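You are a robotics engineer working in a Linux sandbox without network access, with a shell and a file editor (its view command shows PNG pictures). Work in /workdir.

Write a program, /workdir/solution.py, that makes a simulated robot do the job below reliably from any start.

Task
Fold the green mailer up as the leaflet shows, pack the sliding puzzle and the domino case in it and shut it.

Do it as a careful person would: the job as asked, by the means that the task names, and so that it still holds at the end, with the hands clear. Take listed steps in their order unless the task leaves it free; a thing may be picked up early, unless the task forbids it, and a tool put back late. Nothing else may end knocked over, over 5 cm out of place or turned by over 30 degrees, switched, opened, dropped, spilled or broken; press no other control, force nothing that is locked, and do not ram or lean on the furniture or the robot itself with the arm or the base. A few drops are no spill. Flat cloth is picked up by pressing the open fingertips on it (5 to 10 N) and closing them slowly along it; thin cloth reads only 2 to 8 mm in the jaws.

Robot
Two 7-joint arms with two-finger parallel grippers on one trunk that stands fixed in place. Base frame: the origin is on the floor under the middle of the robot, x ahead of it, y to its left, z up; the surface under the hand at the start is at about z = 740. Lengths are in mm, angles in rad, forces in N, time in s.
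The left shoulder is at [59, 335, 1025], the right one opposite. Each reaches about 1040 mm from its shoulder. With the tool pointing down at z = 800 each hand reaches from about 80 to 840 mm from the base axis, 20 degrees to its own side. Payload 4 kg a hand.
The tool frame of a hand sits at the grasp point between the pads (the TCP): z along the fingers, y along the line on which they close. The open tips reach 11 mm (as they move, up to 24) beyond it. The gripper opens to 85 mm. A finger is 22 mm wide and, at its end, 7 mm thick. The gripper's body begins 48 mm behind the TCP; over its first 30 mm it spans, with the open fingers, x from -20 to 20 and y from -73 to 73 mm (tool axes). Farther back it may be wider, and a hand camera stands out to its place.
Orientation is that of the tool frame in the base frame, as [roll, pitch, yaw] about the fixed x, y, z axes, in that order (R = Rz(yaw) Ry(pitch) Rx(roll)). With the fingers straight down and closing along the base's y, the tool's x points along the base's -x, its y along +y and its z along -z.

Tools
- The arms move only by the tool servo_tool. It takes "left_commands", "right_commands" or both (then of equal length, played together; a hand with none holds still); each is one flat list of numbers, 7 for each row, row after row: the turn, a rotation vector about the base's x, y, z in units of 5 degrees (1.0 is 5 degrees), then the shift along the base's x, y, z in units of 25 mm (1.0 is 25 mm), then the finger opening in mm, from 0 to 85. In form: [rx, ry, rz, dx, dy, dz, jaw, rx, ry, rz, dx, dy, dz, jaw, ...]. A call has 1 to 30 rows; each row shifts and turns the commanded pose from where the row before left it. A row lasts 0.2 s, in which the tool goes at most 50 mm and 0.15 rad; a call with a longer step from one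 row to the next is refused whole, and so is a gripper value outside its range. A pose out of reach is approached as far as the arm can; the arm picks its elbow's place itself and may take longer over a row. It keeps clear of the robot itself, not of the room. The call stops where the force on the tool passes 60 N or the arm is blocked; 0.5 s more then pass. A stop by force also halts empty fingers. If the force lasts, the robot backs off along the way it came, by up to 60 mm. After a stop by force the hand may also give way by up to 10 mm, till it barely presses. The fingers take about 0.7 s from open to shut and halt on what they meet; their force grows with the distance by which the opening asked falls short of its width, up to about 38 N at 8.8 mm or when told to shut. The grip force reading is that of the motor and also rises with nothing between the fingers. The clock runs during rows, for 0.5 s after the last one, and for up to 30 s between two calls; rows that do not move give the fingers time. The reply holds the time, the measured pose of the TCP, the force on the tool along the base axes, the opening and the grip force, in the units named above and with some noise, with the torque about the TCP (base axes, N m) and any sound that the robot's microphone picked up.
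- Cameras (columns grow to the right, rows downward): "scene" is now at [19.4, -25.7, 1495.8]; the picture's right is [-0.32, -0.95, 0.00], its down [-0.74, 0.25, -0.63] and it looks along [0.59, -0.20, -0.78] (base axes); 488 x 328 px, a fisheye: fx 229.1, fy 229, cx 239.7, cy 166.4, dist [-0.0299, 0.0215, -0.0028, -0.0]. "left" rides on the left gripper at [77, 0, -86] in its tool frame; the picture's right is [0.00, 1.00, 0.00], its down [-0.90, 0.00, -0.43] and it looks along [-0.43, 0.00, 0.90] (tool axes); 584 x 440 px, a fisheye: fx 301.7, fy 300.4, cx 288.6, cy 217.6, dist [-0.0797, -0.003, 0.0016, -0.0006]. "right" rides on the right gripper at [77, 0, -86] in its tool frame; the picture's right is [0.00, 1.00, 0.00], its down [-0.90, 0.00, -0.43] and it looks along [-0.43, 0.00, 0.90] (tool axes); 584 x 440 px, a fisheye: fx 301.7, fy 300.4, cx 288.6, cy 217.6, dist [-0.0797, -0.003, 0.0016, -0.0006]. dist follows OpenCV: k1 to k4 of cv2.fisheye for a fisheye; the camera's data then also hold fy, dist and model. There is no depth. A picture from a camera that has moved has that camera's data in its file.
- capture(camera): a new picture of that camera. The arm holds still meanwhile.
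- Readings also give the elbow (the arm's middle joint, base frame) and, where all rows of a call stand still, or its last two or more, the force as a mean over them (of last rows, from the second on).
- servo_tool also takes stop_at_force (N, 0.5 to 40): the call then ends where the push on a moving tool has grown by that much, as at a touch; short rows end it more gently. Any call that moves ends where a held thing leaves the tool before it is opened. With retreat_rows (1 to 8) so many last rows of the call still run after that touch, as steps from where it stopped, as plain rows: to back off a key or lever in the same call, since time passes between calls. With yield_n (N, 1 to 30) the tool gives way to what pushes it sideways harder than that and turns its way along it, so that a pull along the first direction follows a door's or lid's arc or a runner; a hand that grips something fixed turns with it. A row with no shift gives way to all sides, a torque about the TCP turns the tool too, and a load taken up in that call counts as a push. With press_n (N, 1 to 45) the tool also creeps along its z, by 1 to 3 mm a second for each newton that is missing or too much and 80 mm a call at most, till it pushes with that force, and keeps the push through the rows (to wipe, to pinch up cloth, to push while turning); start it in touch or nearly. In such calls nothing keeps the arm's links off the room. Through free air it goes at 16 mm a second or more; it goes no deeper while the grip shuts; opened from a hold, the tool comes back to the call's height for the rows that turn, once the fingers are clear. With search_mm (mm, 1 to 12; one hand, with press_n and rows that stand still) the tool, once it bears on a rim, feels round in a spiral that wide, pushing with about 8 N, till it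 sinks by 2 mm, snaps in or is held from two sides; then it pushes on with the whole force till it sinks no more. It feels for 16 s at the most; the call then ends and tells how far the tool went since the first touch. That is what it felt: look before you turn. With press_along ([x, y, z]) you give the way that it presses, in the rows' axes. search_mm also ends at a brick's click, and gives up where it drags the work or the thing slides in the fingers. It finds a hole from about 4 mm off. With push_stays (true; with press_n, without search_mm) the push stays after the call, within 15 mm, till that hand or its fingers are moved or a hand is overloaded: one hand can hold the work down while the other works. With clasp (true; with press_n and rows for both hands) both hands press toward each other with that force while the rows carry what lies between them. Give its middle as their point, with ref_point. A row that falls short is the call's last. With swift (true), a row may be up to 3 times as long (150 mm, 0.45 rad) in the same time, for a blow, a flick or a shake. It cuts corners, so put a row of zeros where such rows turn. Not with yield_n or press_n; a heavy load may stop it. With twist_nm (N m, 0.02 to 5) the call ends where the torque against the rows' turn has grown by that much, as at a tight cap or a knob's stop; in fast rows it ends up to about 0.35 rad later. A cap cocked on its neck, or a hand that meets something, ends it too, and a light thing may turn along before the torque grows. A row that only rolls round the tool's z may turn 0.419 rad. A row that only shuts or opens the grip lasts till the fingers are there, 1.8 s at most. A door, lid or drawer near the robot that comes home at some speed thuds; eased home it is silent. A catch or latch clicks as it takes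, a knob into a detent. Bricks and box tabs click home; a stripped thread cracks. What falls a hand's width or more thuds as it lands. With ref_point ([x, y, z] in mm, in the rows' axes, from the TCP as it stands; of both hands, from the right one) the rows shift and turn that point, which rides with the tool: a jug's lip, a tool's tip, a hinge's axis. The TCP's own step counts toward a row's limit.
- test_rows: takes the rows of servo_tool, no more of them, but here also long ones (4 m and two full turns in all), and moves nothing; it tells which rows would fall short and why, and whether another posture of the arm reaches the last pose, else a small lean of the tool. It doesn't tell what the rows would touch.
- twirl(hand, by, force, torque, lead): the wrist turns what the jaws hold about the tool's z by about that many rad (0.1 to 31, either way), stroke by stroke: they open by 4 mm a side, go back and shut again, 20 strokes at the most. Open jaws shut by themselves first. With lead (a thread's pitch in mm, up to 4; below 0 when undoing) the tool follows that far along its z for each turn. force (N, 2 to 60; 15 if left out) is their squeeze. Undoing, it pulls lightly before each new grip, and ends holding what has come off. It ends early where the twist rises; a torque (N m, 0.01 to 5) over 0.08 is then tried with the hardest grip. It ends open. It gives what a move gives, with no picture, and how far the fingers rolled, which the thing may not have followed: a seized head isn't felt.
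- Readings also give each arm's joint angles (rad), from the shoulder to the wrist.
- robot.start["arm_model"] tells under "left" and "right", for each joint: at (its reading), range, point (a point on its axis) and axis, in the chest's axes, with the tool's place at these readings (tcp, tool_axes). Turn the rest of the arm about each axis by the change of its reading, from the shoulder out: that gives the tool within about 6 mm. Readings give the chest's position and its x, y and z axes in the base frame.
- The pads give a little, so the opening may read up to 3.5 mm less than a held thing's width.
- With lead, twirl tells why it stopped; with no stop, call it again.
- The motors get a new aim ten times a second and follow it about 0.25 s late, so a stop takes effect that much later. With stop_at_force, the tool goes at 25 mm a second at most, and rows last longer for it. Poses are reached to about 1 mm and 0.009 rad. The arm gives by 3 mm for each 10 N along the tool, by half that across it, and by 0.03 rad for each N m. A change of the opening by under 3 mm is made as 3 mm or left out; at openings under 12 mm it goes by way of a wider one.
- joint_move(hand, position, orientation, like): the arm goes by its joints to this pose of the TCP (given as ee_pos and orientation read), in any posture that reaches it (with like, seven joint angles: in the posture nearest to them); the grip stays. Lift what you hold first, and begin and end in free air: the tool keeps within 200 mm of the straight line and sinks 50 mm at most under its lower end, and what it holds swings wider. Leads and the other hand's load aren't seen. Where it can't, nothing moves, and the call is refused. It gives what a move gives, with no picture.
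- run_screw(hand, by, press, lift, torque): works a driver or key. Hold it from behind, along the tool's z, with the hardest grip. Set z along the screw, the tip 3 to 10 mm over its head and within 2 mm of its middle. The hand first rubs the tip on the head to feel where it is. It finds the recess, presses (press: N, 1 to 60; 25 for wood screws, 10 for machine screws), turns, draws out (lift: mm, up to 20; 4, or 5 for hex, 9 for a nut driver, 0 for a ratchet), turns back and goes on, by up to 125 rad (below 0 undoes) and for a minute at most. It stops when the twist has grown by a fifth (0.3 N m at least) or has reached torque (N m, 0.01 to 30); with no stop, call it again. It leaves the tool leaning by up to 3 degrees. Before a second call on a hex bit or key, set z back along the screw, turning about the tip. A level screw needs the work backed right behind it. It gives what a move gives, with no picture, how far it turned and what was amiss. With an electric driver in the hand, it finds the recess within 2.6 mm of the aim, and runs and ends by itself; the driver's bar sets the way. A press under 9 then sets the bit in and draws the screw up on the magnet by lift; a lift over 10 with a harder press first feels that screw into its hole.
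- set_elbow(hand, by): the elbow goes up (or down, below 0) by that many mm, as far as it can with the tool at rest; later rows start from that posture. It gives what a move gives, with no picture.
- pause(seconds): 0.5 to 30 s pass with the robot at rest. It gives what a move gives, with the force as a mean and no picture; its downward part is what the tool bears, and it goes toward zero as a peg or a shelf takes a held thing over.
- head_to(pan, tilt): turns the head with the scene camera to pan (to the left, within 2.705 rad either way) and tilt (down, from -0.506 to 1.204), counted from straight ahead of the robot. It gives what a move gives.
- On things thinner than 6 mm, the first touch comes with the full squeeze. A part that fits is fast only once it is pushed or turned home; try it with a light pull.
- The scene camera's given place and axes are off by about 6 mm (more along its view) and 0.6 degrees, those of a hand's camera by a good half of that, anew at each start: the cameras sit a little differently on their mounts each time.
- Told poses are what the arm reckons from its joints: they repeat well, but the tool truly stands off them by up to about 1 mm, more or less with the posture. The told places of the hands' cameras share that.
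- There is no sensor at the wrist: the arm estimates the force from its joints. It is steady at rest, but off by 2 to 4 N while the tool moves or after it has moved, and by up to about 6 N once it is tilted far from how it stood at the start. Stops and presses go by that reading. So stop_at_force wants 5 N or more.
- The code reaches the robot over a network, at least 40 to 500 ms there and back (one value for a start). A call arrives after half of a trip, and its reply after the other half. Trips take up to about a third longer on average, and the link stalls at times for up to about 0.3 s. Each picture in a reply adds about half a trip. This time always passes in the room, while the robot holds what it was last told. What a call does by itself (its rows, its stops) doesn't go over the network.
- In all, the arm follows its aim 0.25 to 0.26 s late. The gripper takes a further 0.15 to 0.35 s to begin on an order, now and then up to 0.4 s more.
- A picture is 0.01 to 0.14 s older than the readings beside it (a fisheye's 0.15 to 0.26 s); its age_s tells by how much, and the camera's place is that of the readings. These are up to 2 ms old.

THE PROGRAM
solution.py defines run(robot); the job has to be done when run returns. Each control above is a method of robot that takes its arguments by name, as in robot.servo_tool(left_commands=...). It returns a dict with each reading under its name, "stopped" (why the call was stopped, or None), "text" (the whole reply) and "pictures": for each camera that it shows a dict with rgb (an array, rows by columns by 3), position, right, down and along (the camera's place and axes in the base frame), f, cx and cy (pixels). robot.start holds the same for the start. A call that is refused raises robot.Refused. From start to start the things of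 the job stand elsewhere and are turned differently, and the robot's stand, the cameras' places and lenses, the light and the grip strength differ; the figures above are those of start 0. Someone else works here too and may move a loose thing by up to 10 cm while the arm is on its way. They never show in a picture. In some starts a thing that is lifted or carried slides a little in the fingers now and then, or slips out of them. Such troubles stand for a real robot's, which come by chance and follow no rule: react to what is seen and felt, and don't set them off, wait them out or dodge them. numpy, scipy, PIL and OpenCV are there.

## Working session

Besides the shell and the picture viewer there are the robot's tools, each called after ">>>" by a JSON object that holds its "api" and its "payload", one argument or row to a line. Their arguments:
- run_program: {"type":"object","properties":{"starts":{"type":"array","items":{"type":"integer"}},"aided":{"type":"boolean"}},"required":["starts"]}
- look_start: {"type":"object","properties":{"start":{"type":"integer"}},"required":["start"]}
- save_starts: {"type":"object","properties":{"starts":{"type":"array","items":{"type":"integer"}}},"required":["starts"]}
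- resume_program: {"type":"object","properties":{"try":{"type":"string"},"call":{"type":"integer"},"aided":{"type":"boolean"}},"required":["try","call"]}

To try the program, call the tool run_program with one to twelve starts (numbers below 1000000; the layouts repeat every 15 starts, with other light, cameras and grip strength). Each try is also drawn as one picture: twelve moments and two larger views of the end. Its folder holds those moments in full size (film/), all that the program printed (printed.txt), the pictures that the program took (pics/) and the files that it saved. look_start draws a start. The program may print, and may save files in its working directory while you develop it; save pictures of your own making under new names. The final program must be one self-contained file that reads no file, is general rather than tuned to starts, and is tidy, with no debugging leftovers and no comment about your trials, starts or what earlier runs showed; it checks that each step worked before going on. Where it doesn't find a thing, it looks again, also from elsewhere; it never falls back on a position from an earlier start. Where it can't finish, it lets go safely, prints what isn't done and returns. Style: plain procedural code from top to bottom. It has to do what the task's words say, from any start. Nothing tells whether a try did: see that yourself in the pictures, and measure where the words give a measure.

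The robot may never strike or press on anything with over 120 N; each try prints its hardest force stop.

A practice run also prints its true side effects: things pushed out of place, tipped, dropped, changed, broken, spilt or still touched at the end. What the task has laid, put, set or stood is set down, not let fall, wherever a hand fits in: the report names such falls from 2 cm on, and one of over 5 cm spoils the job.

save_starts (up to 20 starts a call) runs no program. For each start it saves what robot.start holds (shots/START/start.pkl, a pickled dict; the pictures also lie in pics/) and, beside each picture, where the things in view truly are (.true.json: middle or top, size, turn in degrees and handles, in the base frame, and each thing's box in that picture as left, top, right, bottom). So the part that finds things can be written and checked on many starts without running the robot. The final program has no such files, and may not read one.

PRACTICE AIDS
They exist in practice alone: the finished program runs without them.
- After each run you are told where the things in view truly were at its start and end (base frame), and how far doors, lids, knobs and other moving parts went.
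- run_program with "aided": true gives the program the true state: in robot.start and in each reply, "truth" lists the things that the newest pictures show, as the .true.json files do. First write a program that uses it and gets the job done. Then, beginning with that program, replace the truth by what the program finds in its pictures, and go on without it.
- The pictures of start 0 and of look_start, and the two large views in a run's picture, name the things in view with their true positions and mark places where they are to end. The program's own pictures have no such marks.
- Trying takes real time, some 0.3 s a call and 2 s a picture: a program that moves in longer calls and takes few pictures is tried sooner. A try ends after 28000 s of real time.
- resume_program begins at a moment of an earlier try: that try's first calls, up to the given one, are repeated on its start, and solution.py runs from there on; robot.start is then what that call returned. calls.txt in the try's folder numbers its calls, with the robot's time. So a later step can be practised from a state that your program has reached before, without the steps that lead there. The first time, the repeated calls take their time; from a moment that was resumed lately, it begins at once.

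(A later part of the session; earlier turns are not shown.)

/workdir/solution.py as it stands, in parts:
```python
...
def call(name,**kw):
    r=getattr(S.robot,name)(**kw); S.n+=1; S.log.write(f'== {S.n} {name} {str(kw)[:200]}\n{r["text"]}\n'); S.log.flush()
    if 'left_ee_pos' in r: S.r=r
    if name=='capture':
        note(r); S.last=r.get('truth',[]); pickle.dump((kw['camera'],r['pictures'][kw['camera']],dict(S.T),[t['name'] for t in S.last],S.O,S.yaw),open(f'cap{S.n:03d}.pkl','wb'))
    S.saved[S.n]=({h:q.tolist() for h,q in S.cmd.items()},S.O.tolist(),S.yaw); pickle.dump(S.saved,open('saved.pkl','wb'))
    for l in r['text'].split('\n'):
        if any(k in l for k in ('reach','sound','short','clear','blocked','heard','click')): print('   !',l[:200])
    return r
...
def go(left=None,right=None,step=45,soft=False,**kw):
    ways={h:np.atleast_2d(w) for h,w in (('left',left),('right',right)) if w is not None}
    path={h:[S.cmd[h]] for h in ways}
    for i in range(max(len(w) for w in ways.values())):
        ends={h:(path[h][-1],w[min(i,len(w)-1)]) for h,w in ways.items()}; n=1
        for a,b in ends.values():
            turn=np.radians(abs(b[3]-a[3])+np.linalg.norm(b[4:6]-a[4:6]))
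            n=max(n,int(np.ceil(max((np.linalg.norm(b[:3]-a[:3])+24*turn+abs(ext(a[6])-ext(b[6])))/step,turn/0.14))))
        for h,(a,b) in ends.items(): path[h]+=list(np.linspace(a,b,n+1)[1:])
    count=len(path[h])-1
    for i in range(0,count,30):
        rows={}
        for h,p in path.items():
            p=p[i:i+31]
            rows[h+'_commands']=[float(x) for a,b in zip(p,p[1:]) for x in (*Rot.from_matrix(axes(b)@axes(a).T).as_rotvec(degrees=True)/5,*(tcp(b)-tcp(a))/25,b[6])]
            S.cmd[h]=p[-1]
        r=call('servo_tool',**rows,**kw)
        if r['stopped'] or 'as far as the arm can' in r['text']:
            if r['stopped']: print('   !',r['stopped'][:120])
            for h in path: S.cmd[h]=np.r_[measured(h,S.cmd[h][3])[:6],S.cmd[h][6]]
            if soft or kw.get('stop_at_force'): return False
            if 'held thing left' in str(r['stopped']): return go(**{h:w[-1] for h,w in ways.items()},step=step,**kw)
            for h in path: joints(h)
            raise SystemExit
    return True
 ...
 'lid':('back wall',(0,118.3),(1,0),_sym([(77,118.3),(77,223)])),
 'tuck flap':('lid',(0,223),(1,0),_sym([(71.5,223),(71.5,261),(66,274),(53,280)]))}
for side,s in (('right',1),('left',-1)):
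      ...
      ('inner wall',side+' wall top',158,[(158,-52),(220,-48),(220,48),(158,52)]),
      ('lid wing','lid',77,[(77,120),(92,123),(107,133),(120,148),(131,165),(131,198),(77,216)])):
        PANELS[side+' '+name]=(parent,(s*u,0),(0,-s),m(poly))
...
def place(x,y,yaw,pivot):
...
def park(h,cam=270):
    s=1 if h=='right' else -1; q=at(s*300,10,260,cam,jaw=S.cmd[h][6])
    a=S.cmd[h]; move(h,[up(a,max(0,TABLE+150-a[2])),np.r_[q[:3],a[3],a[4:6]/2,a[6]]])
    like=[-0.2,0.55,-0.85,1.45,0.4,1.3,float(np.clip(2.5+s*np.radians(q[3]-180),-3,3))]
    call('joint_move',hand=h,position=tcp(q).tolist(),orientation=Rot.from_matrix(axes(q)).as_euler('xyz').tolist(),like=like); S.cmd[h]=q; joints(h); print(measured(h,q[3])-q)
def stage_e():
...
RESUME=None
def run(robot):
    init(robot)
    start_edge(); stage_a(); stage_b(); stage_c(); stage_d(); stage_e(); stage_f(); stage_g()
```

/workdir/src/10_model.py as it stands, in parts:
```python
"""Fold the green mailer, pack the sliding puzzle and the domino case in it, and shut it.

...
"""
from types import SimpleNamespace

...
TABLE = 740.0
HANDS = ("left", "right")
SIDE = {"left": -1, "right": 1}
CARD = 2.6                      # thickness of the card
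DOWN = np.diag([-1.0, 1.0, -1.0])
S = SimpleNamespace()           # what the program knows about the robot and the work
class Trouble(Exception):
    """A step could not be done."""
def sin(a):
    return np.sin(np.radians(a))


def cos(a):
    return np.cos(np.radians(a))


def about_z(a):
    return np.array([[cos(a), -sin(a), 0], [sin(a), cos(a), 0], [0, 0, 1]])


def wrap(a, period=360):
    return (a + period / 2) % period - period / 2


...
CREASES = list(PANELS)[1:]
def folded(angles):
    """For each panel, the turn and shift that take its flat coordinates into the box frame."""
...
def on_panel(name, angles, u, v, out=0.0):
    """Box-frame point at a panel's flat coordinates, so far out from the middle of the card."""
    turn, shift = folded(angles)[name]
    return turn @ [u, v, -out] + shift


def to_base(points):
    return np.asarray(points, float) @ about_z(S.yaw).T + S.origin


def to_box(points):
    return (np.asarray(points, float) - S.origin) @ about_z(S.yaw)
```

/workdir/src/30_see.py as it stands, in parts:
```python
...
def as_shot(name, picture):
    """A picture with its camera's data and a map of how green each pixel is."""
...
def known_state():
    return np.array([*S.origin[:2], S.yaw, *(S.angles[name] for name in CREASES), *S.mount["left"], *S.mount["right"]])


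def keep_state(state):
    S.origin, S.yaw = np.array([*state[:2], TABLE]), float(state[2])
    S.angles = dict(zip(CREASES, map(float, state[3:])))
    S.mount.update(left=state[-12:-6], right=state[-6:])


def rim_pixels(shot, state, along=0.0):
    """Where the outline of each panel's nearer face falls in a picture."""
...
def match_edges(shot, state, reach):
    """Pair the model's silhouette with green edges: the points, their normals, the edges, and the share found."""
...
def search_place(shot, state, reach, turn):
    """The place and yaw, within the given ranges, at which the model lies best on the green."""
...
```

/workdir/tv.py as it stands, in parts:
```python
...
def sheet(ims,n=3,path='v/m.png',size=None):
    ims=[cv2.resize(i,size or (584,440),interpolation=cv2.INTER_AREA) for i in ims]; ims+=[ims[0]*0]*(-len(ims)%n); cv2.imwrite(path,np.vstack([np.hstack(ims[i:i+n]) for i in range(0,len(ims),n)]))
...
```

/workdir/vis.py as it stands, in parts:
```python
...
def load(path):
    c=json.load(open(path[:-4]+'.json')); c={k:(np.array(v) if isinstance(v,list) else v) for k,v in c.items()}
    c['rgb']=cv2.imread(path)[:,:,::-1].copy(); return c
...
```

View /workdir/v/m.png

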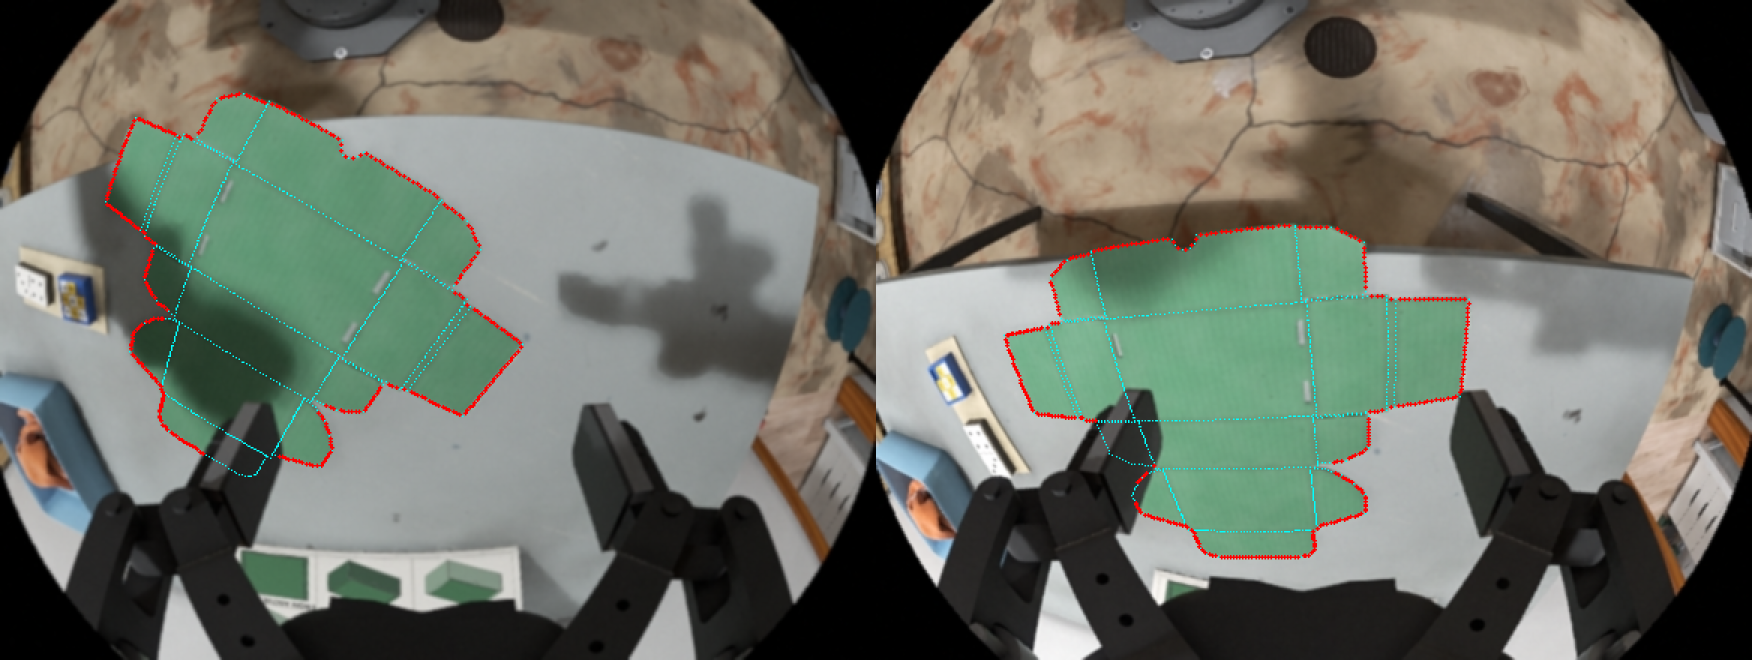

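```bash
cd /workdir && cat > src/20_move.py <<'E'
# ---------------------------------------------------------------- moving the hands

def tip_length(jaw):
    """How far the fingertips stand out beyond the TCP at this opening."""
    return np.sqrt(57.5 ** 2 - (37 - (85.4 - jaw) / 2) ** 2) - 33.2


def axes(pose):
    return Rotation.from_rotvec([-pose[5], pose[4], 0], degrees=True).as_matrix() @ about_z(pose[3] - 180) @ DOWN


def tcp(pose):
    return pose[:3] - axes(pose)[:, 2] * tip_length(pose[6])


def pose_of(point, frame, jaw, spin):
    """The pose with the TCP at point and these tool axes; of the equal spins, the one nearest to spin."""
    up = -frame[:, 2]
    lean = up[:2] / max(np.hypot(*up[:2]), 1e-9) * np.degrees(np.arccos(np.clip(up[2], -1, 1)))
    x = Rotation.from_rotvec([lean[1], -lean[0], 0], degrees=True).apply(frame[:, 0])
    spin += wrap(np.degrees(np.arctan2(x[1], x[0])) - spin)
    return np.r_[point + frame[:, 2] * tip_length(jaw), spin, lean, jaw]


def opening(hand):
    return float(np.clip(S.reply[f"{hand}_opening"], 0, 85))


def force(hand):
    return np.array(S.reply[f"{hand}_ft_force"])


def measured(hand, jaw=None):
    frame = Rotation.from_euler("xyz", S.reply[f"{hand}_orientation"]).as_matrix()
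    return pose_of(np.array(S.reply[f"{hand}_ee_pos"]), frame, opening(hand) if jaw is None else jaw, S.aim[hand][3])


def at(u, v, z, camera, toward=0, lean=0, jaw=0):
    """A pose in the box frame: the side its camera is on, and the side toward which the hand leans how far.

    Sides are 0 for right, 90 for back, 180 for left and 270 for front.
    """
    return np.r_[to_base([u, v, z]), camera + S.yaw, lean * cos(toward + S.yaw), lean * sin(toward + S.yaw), jaw]


def touch(name, angles, u, v, camera, toward, lean):
    """The pose in which the shut fingertips rest on the outer face of a panel, at its flat coordinates."""
    pose = at(*on_panel(name, angles, u, v, CARD / 2), camera, toward, lean)
    outward, frame = -about_z(S.yaw) @ folded(angles)[name][0][:, 2], axes(pose)
    for half_width, axis in ((11, frame[:, 0]), (5, frame[:, 1])):
        pose[:3] += half_width * np.clip(outward @ axis / 0.3, -1, 1) * axis
    return pose


def shifted(pose, shift):
    return pose + np.r_[shift, 0, 0, 0, 0]


def above(pose, height):
    return shifted(pose, [0, 0, height])


def behind(pose, distance):
    return shifted(pose, -axes(pose)[:, 2] * distance)


def with_jaw(pose, jaw):
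    return np.r_[pose[:6], jaw]


def call(control, **arguments):
    reply = getattr(S.robot, control)(**arguments)
    if "left_ee_pos" in reply:
        S.reply = reply
    S.clicks += reply["text"].count("click")
    return reply


def rows_along(path):
    rows = []
    for a, b in zip(path, path[1:]):
        turn = Rotation.from_matrix(axes(b) @ axes(a).T).as_rotvec(degrees=True)
        rows += [*turn / 5, *(tcp(b) - tcp(a)) / 25, b[6]]
    return [float(number) for number in rows]


def steps_through(start, poses, step):
    path = [start]
    for end in poses:
        start = path[-1]
        turn = np.radians(abs(end[3] - start[3]) + np.linalg.norm(end[4:6] - start[4:6]))
        length = np.linalg.norm(end[:3] - start[:3]) + 24 * turn + abs(tip_length(end[6]) - tip_length(start[6]))
        path += list(np.linspace(start, end, int(np.ceil(max(1, length / step, turn / 0.14))) + 1)[1:])
    return path


def move(hand, poses, step=45, carrying=False, **options):
    """Take a hand through the poses, step mm a row at most. Tells whether it got to the last one.

    It ends early where a carried thing slips out or a stop that was asked for sets in.
    """
    ahead = list(np.atleast_2d(poses))
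    while ahead:
        path = steps_through(S.aim[hand], ahead, step)
        path, ahead = path[:31], path[31:]
        S.aim[hand] = path[-1]
        reply = call("servo_tool", **{f"{hand}_commands": rows_along(path)}, **options)
        stop = reply["stopped"] or ("out of reach" if "as far as the arm can" in reply["text"] else "")
        if not stop:
            continue
        row = re.search(r"row (\d+)", stop)
        row = min(max(int(row.group(1)), 1), len(path) - 1) if row else len(path) - 1
        S.aim[hand] = path[row]
        S.aim[hand] = measured(hand, path[row][6])
        if "left the tool" in stop and not carrying:
            ahead = path[row + 1:] + ahead
        elif "left the tool" in stop or (options and reply["stopped"]):
            return False
        else:
            raise Trouble(f"the {hand} hand was stopped: {stop}")
    return True


def set_jaw(hand, jaw):
    """Open or shut the fingers with their tips staying where they are."""
    move(hand, [with_jaw(S.aim[hand], jaw)] * 4)


def wait(seconds):
    call("pause", seconds=seconds)


def sweep(hand, pose_at, start, end, step=20):
    """Follow a flap from one angle to another."""
    move(hand, [pose_at(a) for a in np.linspace(start, end, int(abs(end - start) / 12) + 2)[1:]], step)


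def bear_down(hand, push, unloaded, sink=99):
    """Press straight down until the force has grown by push over the unloaded reading, or the hand sinks that far."""
    height = measured(hand)[2]
    for _ in range(14):
        error = force(hand) - unloaded - [0, 0, push]
        if error[2] > -2.5 or height - measured(hand)[2] > sink:
            return
        move(hand, shifted(S.aim[hand], np.clip(error / [1.7, 1.7, 1.6], -5, 5)), 3)


def press_on(hand, pose, push):
    """Come down on a surface that the fingers touch in this pose, and keep pressing on it."""
    move(hand, above(pose, 20))
    move(hand, above(pose, 5), 6)
    unloaded = force(hand)
    move(hand, above(pose, -4), 4)
    bear_down(hand, push, unloaded, sink=6)
    if force(hand)[2] - unloaded[2] < push / 2:
        raise Trouble(f"the {hand} hand met nothing to press on")


def hold_flat(hand, pose, push):
    """Hold down a panel that lies on the table, with the fingertips at this pose's place."""
    frame = axes(pose)
    press_on(hand, above(pose, CARD + 11 * abs(frame[2, 0]) + (5 + pose[6] / 2) * abs(frame[2, 1])), push)


def lift_off(hand, height):
    """Take the load off a pressing hand without dragging it, then raise it."""
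    move(hand, above(np.r_[measured(hand)[:3], S.aim[hand][3:]], 6), 5)
    move(hand, above(S.aim[hand], height))


def settle_arm(hand):
    """Bring an arm, with its hand upright, back to the usual posture: leaning work can leave the wrist flipped."""
    s, pose = SIDE[hand], S.aim[hand]
    spins = sorted((180 - s * turn for turn in (0, 90, 180, 270)), key=lambda spin: abs(spin - pose[3]))
    for shift in ([0, 0, 0], [90, -60 * s, 60], [-60, -120 * s, 60]):
        for spin in spins:
            goal = np.r_[pose[:3] + shift, spin, 0, 0, pose[6]]
            usual = [-0.2, 0.55, -0.85, 1.45, 0.4, 1.3, float(2.5 + s * np.radians(spin - 180))]
            try:
                call("joint_move", hand=hand, position=tcp(goal).tolist(), like=usual,
                     orientation=Rotation.from_matrix(axes(goal)).as_euler("xyz").tolist())
            except S.robot.Refused:
                continue
            S.aim[hand] = goal
            return


def park(hand, camera=270):
    """Raise a hand and stand it upright beside the mailer, its camera on the given side."""
    pose, goal = S.aim[hand], at(SIDE[hand] * 300, 10, 260, camera, jaw=S.aim[hand][6])
    move(hand, [above(pose, max(0, TABLE + 150 - pose[2])), np.r_[goal[:3], pose[3], pose[4:6] / 2, pose[6]]])
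    settle_arm(hand)
    move(hand, goal)


E
sed -i 's/^from types import SimpleNamespace/import re\nfrom types import SimpleNamespace/' src/10_model.py
cat > src/90_run.py <<'E'
def begin(robot):
    S.robot, S.reply, S.clicks = robot, robot.start, 0
    S.aim = {"left": np.array([0, 0, 0, 300.0]), "right": np.array([0, 0, 0, 60.0])}
    S.aim = {hand: measured(hand) for hand in HANDS}
    S.mount = {name: np.zeros(6) for name in ("left", "right", "scene")}
    S.origin, S.yaw, S.angles = np.array([570, 150, TABLE]), -90.0, dict.fromkeys(CREASES, 0.0)


E
cat > dev.py <<'E'

# ======================== development wrapper
import pickle, os, copy, time
np.set_printoptions(precision=1, suppress=True, linewidth=200)
D=SimpleNamespace(n=0,T={},seen=[],saved={},log=open('log.txt','w'))
_call=call
def _name(n): return n.replace('green mailer ','').replace('lid wing','wing').replace('tuck flap','tuck')
def _plain(x):
    if isinstance(x,np.ndarray): return ('A',x.tolist())
    if isinstance(x,dict): return {k:_plain(v) for k,v in x.items()}
    if isinstance(x,np.floating): return float(x)
    return x
def _back(x):
    if isinstance(x,tuple) and len(x)==2 and x[0]=='A': return np.array(x[1])
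    if isinstance(x,dict): return {k:_back(v) for k,v in x.items()}
    return x
def _snap(): return {k:_plain(v) for k,v in vars(S).items() if k not in('robot','reply')}
def call(control,**kw):
    D.saved[D.n]=_snap() if control!='servo_tool' else {**_snap(),'aim':D.aim}
    try: r=_call(control,**kw)
    except S.robot.Refused as e:
        D.log.write(f'== REFUSED {control} {str(kw)[:300]} {e}\n'); raise
    D.n+=1; D.aim=_plain(S.aim); D.saved[D.n]=_snap(); pickle.dump(D.saved,open('saved.pkl','wb'))
    who=[f.name for f in __import__('traceback').extract_stack()[:-1] if f.name not in('move','call','<module>','run','_run_code','_run_module_code','run_path','_run_module_as_main')]
    D.log.write(f'== {D.n} {control} {">".join(who)} {str(kw)[:120]}\n{r["text"]}\n'); D.log.flush()
    if control=='capture':
        for t in r.get('truth',[]): D.T[_name(t['name'])]=t
        D.seen=[_name(t['name']) for t in r.get('truth',[])]
        pickle.dump((kw['camera'],r['pictures'][kw['camera']],dict(D.T),D.seen,_snap()),open(f'cap{D.n:03d}.pkl','wb'))
    for l in r['text'].split('\n'):
        if any(k in l for k in ('reach','short','blocked','heard','stopped in')): D.log.write('!! '+l+'\n'); note('  !',who[-1] if who else '',l[:110])
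    if control=='joint_move': D.aim={**D.aim,kw['hand']:_plain(measured(kw['hand'],S.aim[kw['hand']][6]))}
    return r
def note(*a): print(f'[{D.n}]',*a,file=D.notes,flush=True)
D.notes=open('notes.txt','w')
def short(n): return ''.join(w[0] for w in n.split()) if ' ' in n else n
def report(tag):
    m=D.T.get('green mailer')
    o=f'{tag} {S.origin[:2]} {S.yaw:.1f}'
    if m and 'green mailer' in D.seen: o+=f" err {about_z(-S.yaw)[:2,:2]@(S.origin[:2]-m['centre'][:2])} {S.yaw-m['yaw']:.1f}"+(f" tilt {m['tilt']}" if m['tilt'] else '')
    for n in CREASES:
        t=D.T[n]['now'] if n in D.seen else None
        if abs(S.angles[n])>2 or abs(t or 0)>2: o+=f" {short(n)}={S.angles[n]:.0f}"+(f'/{t:.0f}' if t is not None else '')
    note(o)
def show(tag,*hs): note(tag,*[f"| {h[0]} {to_box(measured(h)[:3])} F {force(h)@about_z(S.yaw)} op {opening(h)}" for h in hs or HANDS])
if 'look' in globals():
    _look=look
    def look(*a,**k):
        r=_look(*a,**k); report(f"{__import__('traceback').extract_stack()[-3].name}>{__import__('traceback').extract_stack()[-2].name} {a[0][0]} {r} {getattr(D,'share',0):.2f}"); return r
    _fit=fit
    def fit(*a,**k):
        r=_fit(*a,**k); D.share=r[1]; return r
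_begin=begin
def begin(robot):
    _begin(robot)
    if RESUME:
        D.n=RESUME[0]
        for k,v in RESUME[1].items(): setattr(S,k,_back(v))
    D.aim=_plain(S.aim)
E
cat > mk2.sh <<'E'
#!/bin/bash
# mk2.sh ["body" [run call]]  : dev build;   mk2.sh final : final build
if [ "$1" = final ]; then cat src/*.py > solution.py; python3 -m py_compile solution.py; exit; fi
cat src/*.py dev.py extra.py > solution.py
R=None
if [ -n "$2" ]; then R=$(python3 -c "
import pickle,glob
d=pickle.load(open(glob.glob('runs/$2*')[0]+'/saved.pkl','rb')); n=$3; print((n,d[n]))"); fi
echo "RESUME=$R" >> solution.py
if [ -n "$1" ]; then printf 'def run(robot):\n    begin(robot)\n    %s\n' "$1" >> solution.py; fi
python3 -m py_compile solution.py
E
chmod +x mk2.sh
cat > extra.py <<'E'
def cap(n): return as_shot(n,call('capture',camera=n)['pictures'][n])
def probe():
    shot=as_shot('left',S.robot.start['pictures']['left']); st=search_place(shot,known_state(),240,180); st,sh=fit([shot],st,{'x':20,'y':20,'yaw':10}); keep_state(st)
    c=to_base([0,50,0]); x=min(c[0],640)
    move('right',[500,-350,1000,180,0,0,85])
    for z,spin,dx in ((230,180,0),(150,270,0),(230,360,-20)):
        move('left',[x+dx,c[1],TABLE+z,spin,0,0,85]); cap('left')
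    move('left',[[x,c[1],1000,270,0,0,85],[480,480,1000,180,0,0,85]])
    for z,spin,dx in ((230,180,0),(200,0,-20)):
        move('right',[min(x+dx,600),min(c[1]-60,60),TABLE+z,spin,0,0,85]); cap('right')
    move('right',[600,-200,1000,180,0,0,85]); cap('right')
    for t in S.robot.start['truth']: D.T[_name(t['name'])]=t
    b=(np.array(D.T['sliding puzzle']['centre'])+D.T['domino case']['centre'])/2
    move('right',[min(b[0],700)+10,b[1],TABLE+130,180,0,0,85]); cap('right')
E
./mk2.sh "probe()"
```

```text
(no output)
```

>>> {"api": "run_program", "payload": {
  "starts": [8,13,27],
  "aided": true
}}

```text
start 8: the program ran to its end; ended at 37 s after 16 calls; force stops 0; side effects: none; picture: runs/044_start8/film.png
truly, at the start (base frame, mm): green mailer middle [595.0, 27.0, 741.0], turned -83.0 degrees; sliding puzzle middle [648.0, -266.0, 754.0], turned 168.0 degrees; green mailer inside top [599.0, 27.0, 743.0], turned -83.0 degrees; domino case middle [620.0, -367.0, 754.0], turned 161.0 degrees; green mailer left front ear middle [498.0, 125.0, 741.0], turned to -0.0 degrees (shut 90.0, open 0.0); green mailer left outer wall middle [581.0, 146.0, 741.0], turned to -0.0 degrees (shut 90.0, open 0.0); green mailer front wall middle [510.0, 16.0, 741.0], turned to 0.0 degrees (shut 90.0, open 0.0); green mailer left wall top middle [576.0, 180.0, 741.0], turned to 0.0 degrees (shut 90.0, open 0.0); green mailer left inner wall middle [572.0, 214.0, 741.0], turned to 0.0 degrees (shut 90.0, open 0.0); green mailer left back ear middle [666.0, 145.0, 741.0], turned to 0.0 degrees (shut 90.0, open 0.0); green mailer back wall middle [681.0, 37.0, 741.0], turned to -0.0 degrees (shut 90.0, open 0.0); green mailer right front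 ear middle [524.0, -92.0, 741.0], turned to -0.0 degrees (shut 90.0, open 0.0); green mailer right outer wall middle [610.0, -92.0, 741.0], turned to -0.0 degrees (shut 90.0, open 0.0); order board middle [633.0, -319.0, 742.0], turned 164.0 degrees; green mailer right inner wall middle [618.0, -161.0, 741.0], turned to 0.0 degrees (shut 90.0, open 0.0); green mailer left lid wing middle [753.0, 147.0, 741.0], turned to 0.0 degrees (shut 90.0, open 0.0)
truly, at the end (base frame, mm): green mailer middle [595.0, 27.0, 741.0], turned -83.0 degrees; sliding puzzle middle [648.0, -266.0, 754.0], turned 168.0 degrees; green mailer inside top [599.0, 27.0, 743.0], turned -83.0 degrees; domino case middle [620.0, -367.0, 754.0], turned 161.0 degrees; order board middle [633.0, -319.0, 742.0], turned 164.0 degrees; green mailer right inner wall middle [618.0, -161.0, 741.0], turned to 0.0 degrees (shut 90.0, open 0.0); green mailer right wall top middle [614.0, -127.0, 741.0], turned to 0.0 degrees (shut 90.0, open 0.0); green mailer right outer wall middle [610.0, -92.0, 741.0], turned to -0.0 degrees (shut 90.0, open 0.0); green mailer right back ear middle [692.0, -71.0, 741.0], turned to 0.0 degrees (shut 90.0, open 0.0); orange t-shirt middle [861.0, -472.0, 776.0], its own corners (two of the hem, then the upper outer ends) [[866.0, -551.0, 745.0], [857.0, -479.0, 745.0], [959.0, -422.0, 745.0], [784.0, -526.0, 745.0]], the middle of its top edge [884.0, -388.0, 749.0], 21% lying open; green mailer right front ear middle [524.0, -92.0, 741.0], turned to -0.0 degrees (shut 90.0, open 0.0); laundry bin middle [870.0, -475.0, 782.0], turned 0.0 degrees; green mailer right lid wing middle [777.0, -52.0, 741.0], turned to 0.0 degrees (shut 90.0, open 0.0); green mailer back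 wall middle [681.0, 37.0, 741.0], turned to -0.0 degrees (shut 90.0, open 0.0); green mailer front wall middle [510.0, 16.0, 741.0], turned to 0.0 degrees (shut 90.0, open 0.0); green mailer left inner wall middle [572.0, 214.0, 741.0], turned to 0.0 degrees (shut 90.0, open 0.0)
truly, parts that move: green mailer left front ear turns from 90 (shut) to 0 (open) degrees: -0 at the start, -0 to -0 on the way, -0 at the end; green mailer left outer wall turns from 90 (shut) to 0 (open) degrees: -0 at the start, -0 to -0 on the way, -0 at the end; green mailer front wall turns from 90 (shut) to 0 (open) degrees: 0 at the start, 0 to 0 on the way, 0 at the end; green mailer left wall top turns from 90 (shut) to 0 (open) degrees: 0 at the start, 0 to 0 on the way, 0 at the end; green mailer left inner wall turns from 90 (shut) to 0 (open) degrees: 0 at the start, 0 to 0 on the way, 0 at the end; green mailer left back ear turns from 90 (shut) to 0 (open) degrees: 0 at the start, 0 to 0 on the way, 0 at the end; green mailer back wall turns from 90 (shut) to 0 (open) degrees: -0 at the start, -0 to -0 on the way, -0 at the end; green mailer right front ear turns from 90 (shut) to 0 (open) degrees: -0 at the start, -0 to -0 on the way, -0 at the end

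start 13: the program crashed; ended at 7 s after 4 calls; force stops 0; side effects: none; picture: runs/044_start13/film.png
truly, at the start (base frame, mm): green mailer middle [593.0, 260.0, 741.0], turned -105.0 degrees; sliding puzzle middle [735.0, -13.0, 754.0], turned -144.0 degrees; green mailer inside top [597.0, 259.0, 743.0], turned -105.0 degrees; domino case middle [790.0, -102.0, 754.0], turned -151.0 degrees; green mailer left front ear middle [539.0, 387.0, 741.0], turned to -0.0 degrees (shut 90.0, open 0.0); green mailer front wall middle [510.0, 282.0, 741.0], turned to 0.0 degrees (shut 90.0, open 0.0); green mailer left outer wall middle [624.0, 376.0, 741.0], turned to -0.0 degrees (shut 90.0, open 0.0); green mailer left wall top middle [633.0, 410.0, 741.0], turned to 0.0 degrees (shut 90.0, open 0.0); green mailer left inner wall middle [641.0, 443.0, 741.0], turned to 0.0 degrees (shut 90.0, open 0.0); green mailer right front ear middle [484.0, 176.0, 741.0], turned to -0.0 degrees (shut 90.0, open 0.0); green mailer left back ear middle [703.0, 344.0, 741.0], turned to 0.0 degrees (shut 90.0, open 0.0); green mailer back wall middle [677.0, 238.0, 741.0], turned to -0.0 degrees (shut 90.0, open 0.0); green mailer right outer wall middle [563.0, 144.0, 741.0], turned to -0.0 degrees (shut 90.0, open 0.0); green mailer right wall top middle [554.0, 110.0, 741.0], turned to 0.0 degrees (shut 90.0, open 0.0); green mailer right back ear middle [647.0, 133.0, 741.0], turned to 0.0 degrees (shut 90.0, open 0.0); green mailer left lid wing middle [784.0, 313.0, 741.0], turned to 0.0 degrees (shut 90.0, open 0.0)
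truly, at the end (base frame, mm): green mailer middle [593.0, 260.0, 741.0], turned -105.0 degrees; sliding puzzle middle [735.0, -13.0, 754.0], turned -144.0 degrees; green mailer inside top [597.0, 259.0, 743.0], turned -105.0 degrees; domino case middle [790.0, -102.0, 754.0], turned -151.0 degrees; green mailer back wall middle [677.0, 238.0, 741.0], turned to -0.0 degrees (shut 90.0, open 0.0); green mailer right back ear middle [647.0, 133.0, 741.0], turned to 0.0 degrees (shut 90.0, open 0.0); green mailer left back ear middle [703.0, 344.0, 741.0], turned to 0.0 degrees (shut 90.0, open 0.0); green mailer lid middle [758.0, 216.0, 741.0], turned to -0.0 degrees (shut 90.0, open 0.0); green mailer right outer wall middle [563.0, 144.0, 741.0], turned to -0.0 degrees (shut 90.0, open 0.0); green mailer left outer wall middle [624.0, 376.0, 741.0], turned to -0.0 degrees (shut 90.0, open 0.0); green mailer front wall middle [510.0, 282.0, 741.0], turned to 0.0 degrees (shut 90.0, open 0.0); green mailer right lid wing middle [733.0, 119.0, 741.0], turned to 0.0 degrees (shut 90.0, open 0.0); green mailer right wall top middle [554.0, 110.0, 741.0], turned to 0.0 degrees (shut 90.0, open 0.0); green mailer left lid wing middle [784.0, 313.0, 741.0], turned to 0.0 degrees (shut 90.0, open 0.0); green mailer left wall top middle [633.0, 410.0, 741.0], turned to 0.0 degrees (shut 90.0, open 0.0); green mailer right front ear middle [484.0, 176.0, 741.0], turned to -0.0 degrees (shut 90.0, open 0.0)
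truly, parts that move: green mailer left front ear turns from 90 (shut) to 0 (open) degrees: -0 at the start, -0 to -0 on the way, -0 at the end; green mailer front wall turns from 90 (shut) to 0 (open) degrees: 0 at the start, 0 to 0 on the way, 0 at the end; green mailer left outer wall turns from 90 (shut) to 0 (open) degrees: -0 at the start, -0 to -0 on the way, -0 at the end; green mailer left wall top turns from 90 (shut) to 0 (open) degrees: 0 at the start, 0 to 0 on the way, 0 at the end; green mailer left inner wall turns from 90 (shut) to 0 (open) degrees: 0 at the start, 0 to 0 on the way, 0 at the end; green mailer right front ear turns from 90 (shut) to 0 (open) degrees: -0 at the start, -0 to -0 on the way, -0 at the end; green mailer left back ear turns from 90 (shut) to 0 (open) degrees: 0 at the start, 0 to 0 on the way, 0 at the end; green mailer back wall turns from 90 (shut) to 0 (open) degrees: -0 at the start, -0 to -0 on the way, -0 at the end
Traceback (most recent call last):
  File "solution.py", line 540, in run
    probe()
    ~~~~~^^
  File "solution.py", line 529, in probe
    move('left',[x+dx,c[1],TABLE+z,spin,0,0,85]); cap('left')
    ~~~~^^^^^^^^^^^^^^^^^^^^^^^^^^^^^^^^^^^^^^^^
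  File "solution.py", line 226, in move
    raise Trouble(f"the {hand} hand was stopped: {stop}")
<run_path>.Trouble: the left hand was stopped: out of reach

start 27: the program ran to its end; ended at 31 s after 16 calls; force stops 0; side effects: none; picture: runs/044_start27/film.png
truly, at the start (base frame, mm): green mailer middle [545.0, 235.0, 741.0], turned -81.0 degrees; sliding puzzle middle [526.0, -179.0, 754.0], turned 21.0 degrees; green mailer inside top [549.0, 236.0, 743.0], turned -81.0 degrees; domino case middle [495.0, -79.0, 754.0], turned 14.0 degrees; green mailer left outer wall middle [525.0, 354.0, 741.0], turned to -0.0 degrees (shut 90.0, open 0.0); green mailer left wall top middle [519.0, 388.0, 741.0], turned to 0.0 degrees (shut 90.0, open 0.0); green mailer left front ear middle [443.0, 329.0, 741.0], turned to -0.0 degrees (shut 90.0, open 0.0); green mailer left inner wall middle [514.0, 422.0, 741.0], turned to 0.0 degrees (shut 90.0, open 0.0); green mailer left back ear middle [610.0, 357.0, 741.0], turned to 0.0 degrees (shut 90.0, open 0.0); green mailer front wall middle [460.0, 221.0, 741.0], turned to 0.0 degrees (shut 90.0, open 0.0); green mailer back wall middle [630.0, 249.0, 741.0], turned to -0.0 degrees (shut 90.0, open 0.0); green mailer left lid wing middle [697.0, 362.0, 741.0], turned to 0.0 degrees (shut 90.0, open 0.0); order board middle [510.0, -127.0, 742.0], turned 17.0 degrees; green mailer lid middle [713.0, 263.0, 741.0], turned to -0.0 degrees (shut 90.0, open 0.0); green mailer right front ear middle [479.0, 114.0, 741.0], turned to -0.0 degrees (shut 90.0, open 0.0); green mailer right outer wall middle [565.0, 117.0, 741.0], turned to -0.0 degrees (shut 90.0, open 0.0)
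truly, at the end (base frame, mm): green mailer middle [545.0, 235.0, 741.0], turned -81.0 degrees; sliding puzzle middle [526.0, -179.0, 754.0], turned 21.0 degrees; green mailer inside top [549.0, 236.0, 743.0], turned -81.0 degrees; domino case middle [495.0, -79.0, 754.0], turned 14.0 degrees; order board middle [510.0, -127.0, 742.0], turned 17.0 degrees; green mailer right inner wall middle [576.0, 49.0, 741.0], turned to 0.0 degrees (shut 90.0, open 0.0); green mailer right wall top middle [570.0, 83.0, 741.0], turned to 0.0 degrees (shut 90.0, open 0.0); green mailer left inner wall middle [514.0, 422.0, 741.0], turned to 0.0 degrees (shut 90.0, open 0.0); green mailer right front ear middle [479.0, 114.0, 741.0], turned to -0.0 degrees (shut 90.0, open 0.0); green mailer right outer wall middle [565.0, 117.0, 741.0], turned to -0.0 degrees (shut 90.0, open 0.0); green mailer left wall top middle [519.0, 388.0, 741.0], turned to 0.0 degrees (shut 90.0, open 0.0); green mailer left outer wall middle [525.0, 354.0, 741.0], turned to -0.0 degrees (shut 90.0, open 0.0); green mailer left front ear middle [443.0, 329.0, 741.0], turned to -0.0 degrees (shut 90.0, open 0.0); green mailer left back ear middle [610.0, 357.0, 741.0], turned to 0.0 degrees (shut 90.0, open 0.0); green mailer right back ear middle [646.0, 142.0, 741.0], turned to 0.0 degrees (shut 90.0, open 0.0); green mailer left lid wing middle [697.0, 362.0, 741.0], turned to 0.0 degrees (shut 90.0, open 0.0)
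truly, parts that move: green mailer left outer wall turns from 90 (shut) to 0 (open) degrees: -0 at the start, -0 to -0 on the way, -0 at the end; green mailer left wall top turns from 90 (shut) to 0 (open) degrees: 0 at the start, 0 to 0 on the way, 0 at the end; green mailer left front ear turns from 90 (shut) to 0 (open) degrees: -0 at the start, -0 to -0 on the way, -0 at the end; green mailer left inner wall turns from 90 (shut) to 0 (open) degrees: 0 at the start, 0 to 0 on the way, 0 at the end; green mailer left back ear turns from 90 (shut) to 0 (open) degrees: 0 at the start, 0 to 0 on the way, 0 at the end; green mailer front wall turns from 90 (shut) to 0 (open) degrees: 0 at the start, 0 to 0 on the way, 0 at the end; green mailer back wall turns from 90 (shut) to 0 (open) degrees: -0 at the start, -0 to -0 on the way, -0 at the end; green mailer left lid wing turns from 90 (shut) to 0 (open) degrees: 0 at the start, 0 to 0 on the way, 0 at the end
```

```bash
cd /workdir && cat runs/044_start13/notes.txt; grep -h "reach" runs/044_start13/log.txt | head -2 | cut -c1-250; cat > tc.py <<'E'
from tv import *
import sys
ims=[]
for r in ('044_start8','044_start27'):
    caps=[pickle.load(open(f,'rb')) for f in sorted(glob.glob(f'runs/{r}/cap*.pkl'))]
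    m=caps[0][2]['green mailer']; tr=np.r_[m['centre'][:2],m['yaw']]
    print(r,caps[0][1]['f'],caps[0][1]['cx'],caps[3][1]['f'],caps[0][1]['dist'])
    S.origin=np.r_[tr[:2],740.]; S.yaw=tr[2]; S.angles=dict.fromkeys(CREASES,0.)
    for sc in (0.99,0.995,1,1.005,1.01):
        shots=[as_shot(c[0],{**c[1],'f':c[1]['f']*sc,'fy':c[1]['fy']*sc}) for c in caps[:5]]
        sp={'x':20,'y':20,'yaw':10}; sp.update({(h,k):3.5 if k<3 else 0.35 for k in range(6) for h in HANDS}); b,sh=fit(shots,known_state(),sp)
        res=[]
        for s in shots:
            p,n,e,_=match_edges(s,b,4); d=np.sum((e-rim_pixels(s,b)[p])*n,1); res.append((round(float(np.median(d)),2),round(float(np.median(abs(d))),2)))
        print(sc,b[:3]-tr,round(sh,2),b[-12:-9],np.round(b[-9:-6],2).tolist(),b[-6:-3],np.round(b[-3:],2).tolist(),res)
    ims+=[c[1]['rgb'][:,:,::-1] for c in caps[5:7]]
sheet(ims,2)
E
python3 tc.py
```

```text
[4]   ! probe left hand out of reach, approached as far as the arm can: row 4 (row 4: joint 6, 7 at its end (1 is at the sho
left hand out of reach, approached as far as the arm can: row 4 (row 4: joint 6, 7 at its end (1 is at the shoulder); short by 3.0 mm and 0.052 rad)
!! left hand out of reach, approached as far as the arm can: row 4 (row 4: joint 6, 7 at its end (1 is at the shoulder); short by 3.0 mm and 0.052 rad)
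044_start8 301.7 288.6 301.7 [-0.1 -0.   0.  -0. ]
0.99 [ 0.3 -0.5 -0.7] 0.91 [ 3.8  0.5 10.1] [0.39, -0.08, 0.45] [ 2.7 -2.4  2. ] [-0.08, -0.4, 0.62] [(0.15, 0.31), (-0.12, 0.23), (0.07, 0.24), (-0.0, 0.23), (0.02, 0.3)]
0.995 [ 0.3 -0.6 -0.7] 0.91 [3.9 0.5 8.2] [0.39, -0.1, 0.45] [ 2.7 -2.3 -0.2] [-0.07, -0.41, 0.63] [(0.11, 0.3), (-0.06, 0.27), (0.06, 0.24), (-0.01, 0.24), (0.01, 0.32)]
1 [ 0.3 -0.6 -0.7] 0.91 [4.  0.5 6.2] [0.39, -0.12, 0.45] [ 2.7 -2.2 -2.4] [-0.06, -0.41, 0.64] [(0.05, 0.28), (-0.04, 0.32), (0.03, 0.25), (-0.04, 0.26), (-0.0, 0.33)]
1.005 [ 0.3 -0.7 -0.7] 0.91 [4.2 0.6 4.2] [0.4, -0.14, 0.45] [ 2.7 -2.2 -4.5] [-0.06, -0.4, 0.65] [(0.02, 0.28), (0.01, 0.39), (0.01, 0.23), (-0.06, 0.3), (0.02, 0.36)]
1.01 [ 0.3 -0.7 -0.7] 0.91 [4.3 0.6 2.3] [0.4, -0.16, 0.44] [ 2.6 -2.1 -6.7] [-0.06, -0.39, 0.65] [(-0.03, 0.29), (0.06, 0.43), (-0.01, 0.24), (-0.07, 0.35), (0.0, 0.4)]
044_start27 301.7 288.6 301.7 [-0.1 -0.   0.  -0. ]
0.99 [ 0.9 -0.4  0.5] 0.91 [-0.3  5.3  7. ] [-0.09, 0.07, -0.14] [ 0.3 -0.6  9. ] [-0.23, -0.44, -0.3] [(-0.06, 0.18), (0.01, 0.28), (0.07, 0.21), (0.01, 0.28), (-0.05, 0.39)]
0.995 [ 0.9 -0.4  0.5] 0.9 [-0.2  5.3  5. ] [-0.08, 0.06, -0.13] [ 0.4 -0.1  6.4] [-0.16, -0.45, -0.29] [(-0.09, 0.18), (0.04, 0.24), (0.06, 0.2), (0.0, 0.22), (-0.06, 0.27)]
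1 [ 0.9 -0.5  0.5] 0.9 [-0.1  5.3  3. ] [-0.07, 0.04, -0.14] [0.6 0.5 3.9] [-0.08, -0.45, -0.29] [(-0.12, 0.21), (0.06, 0.26), (0.04, 0.22), (-0.04, 0.23), (-0.08, 0.31)]
1.005 [ 0.9 -0.5  0.5] 0.9 [0.  5.4 1. ] [-0.07, 0.02, -0.13] [0.6 1.1 1.3] [-0.0, -0.46, -0.28] [(-0.17, 0.23), (0.08, 0.31), (0.03, 0.23), (-0.08, 0.3), (-0.07, 0.35)]
1.01 [ 0.9 -0.5  0.5] 0.91 [ 0.1  5.4 -1. ] [-0.06, -0.01, -0.11] [ 0.6  1.6 -1.3] [0.08, -0.45, -0.27] [(-0.2, 0.25), (0.13, 0.35), (0.03, 0.25), (-0.09, 0.37), (-0.13, 0.4)]
```

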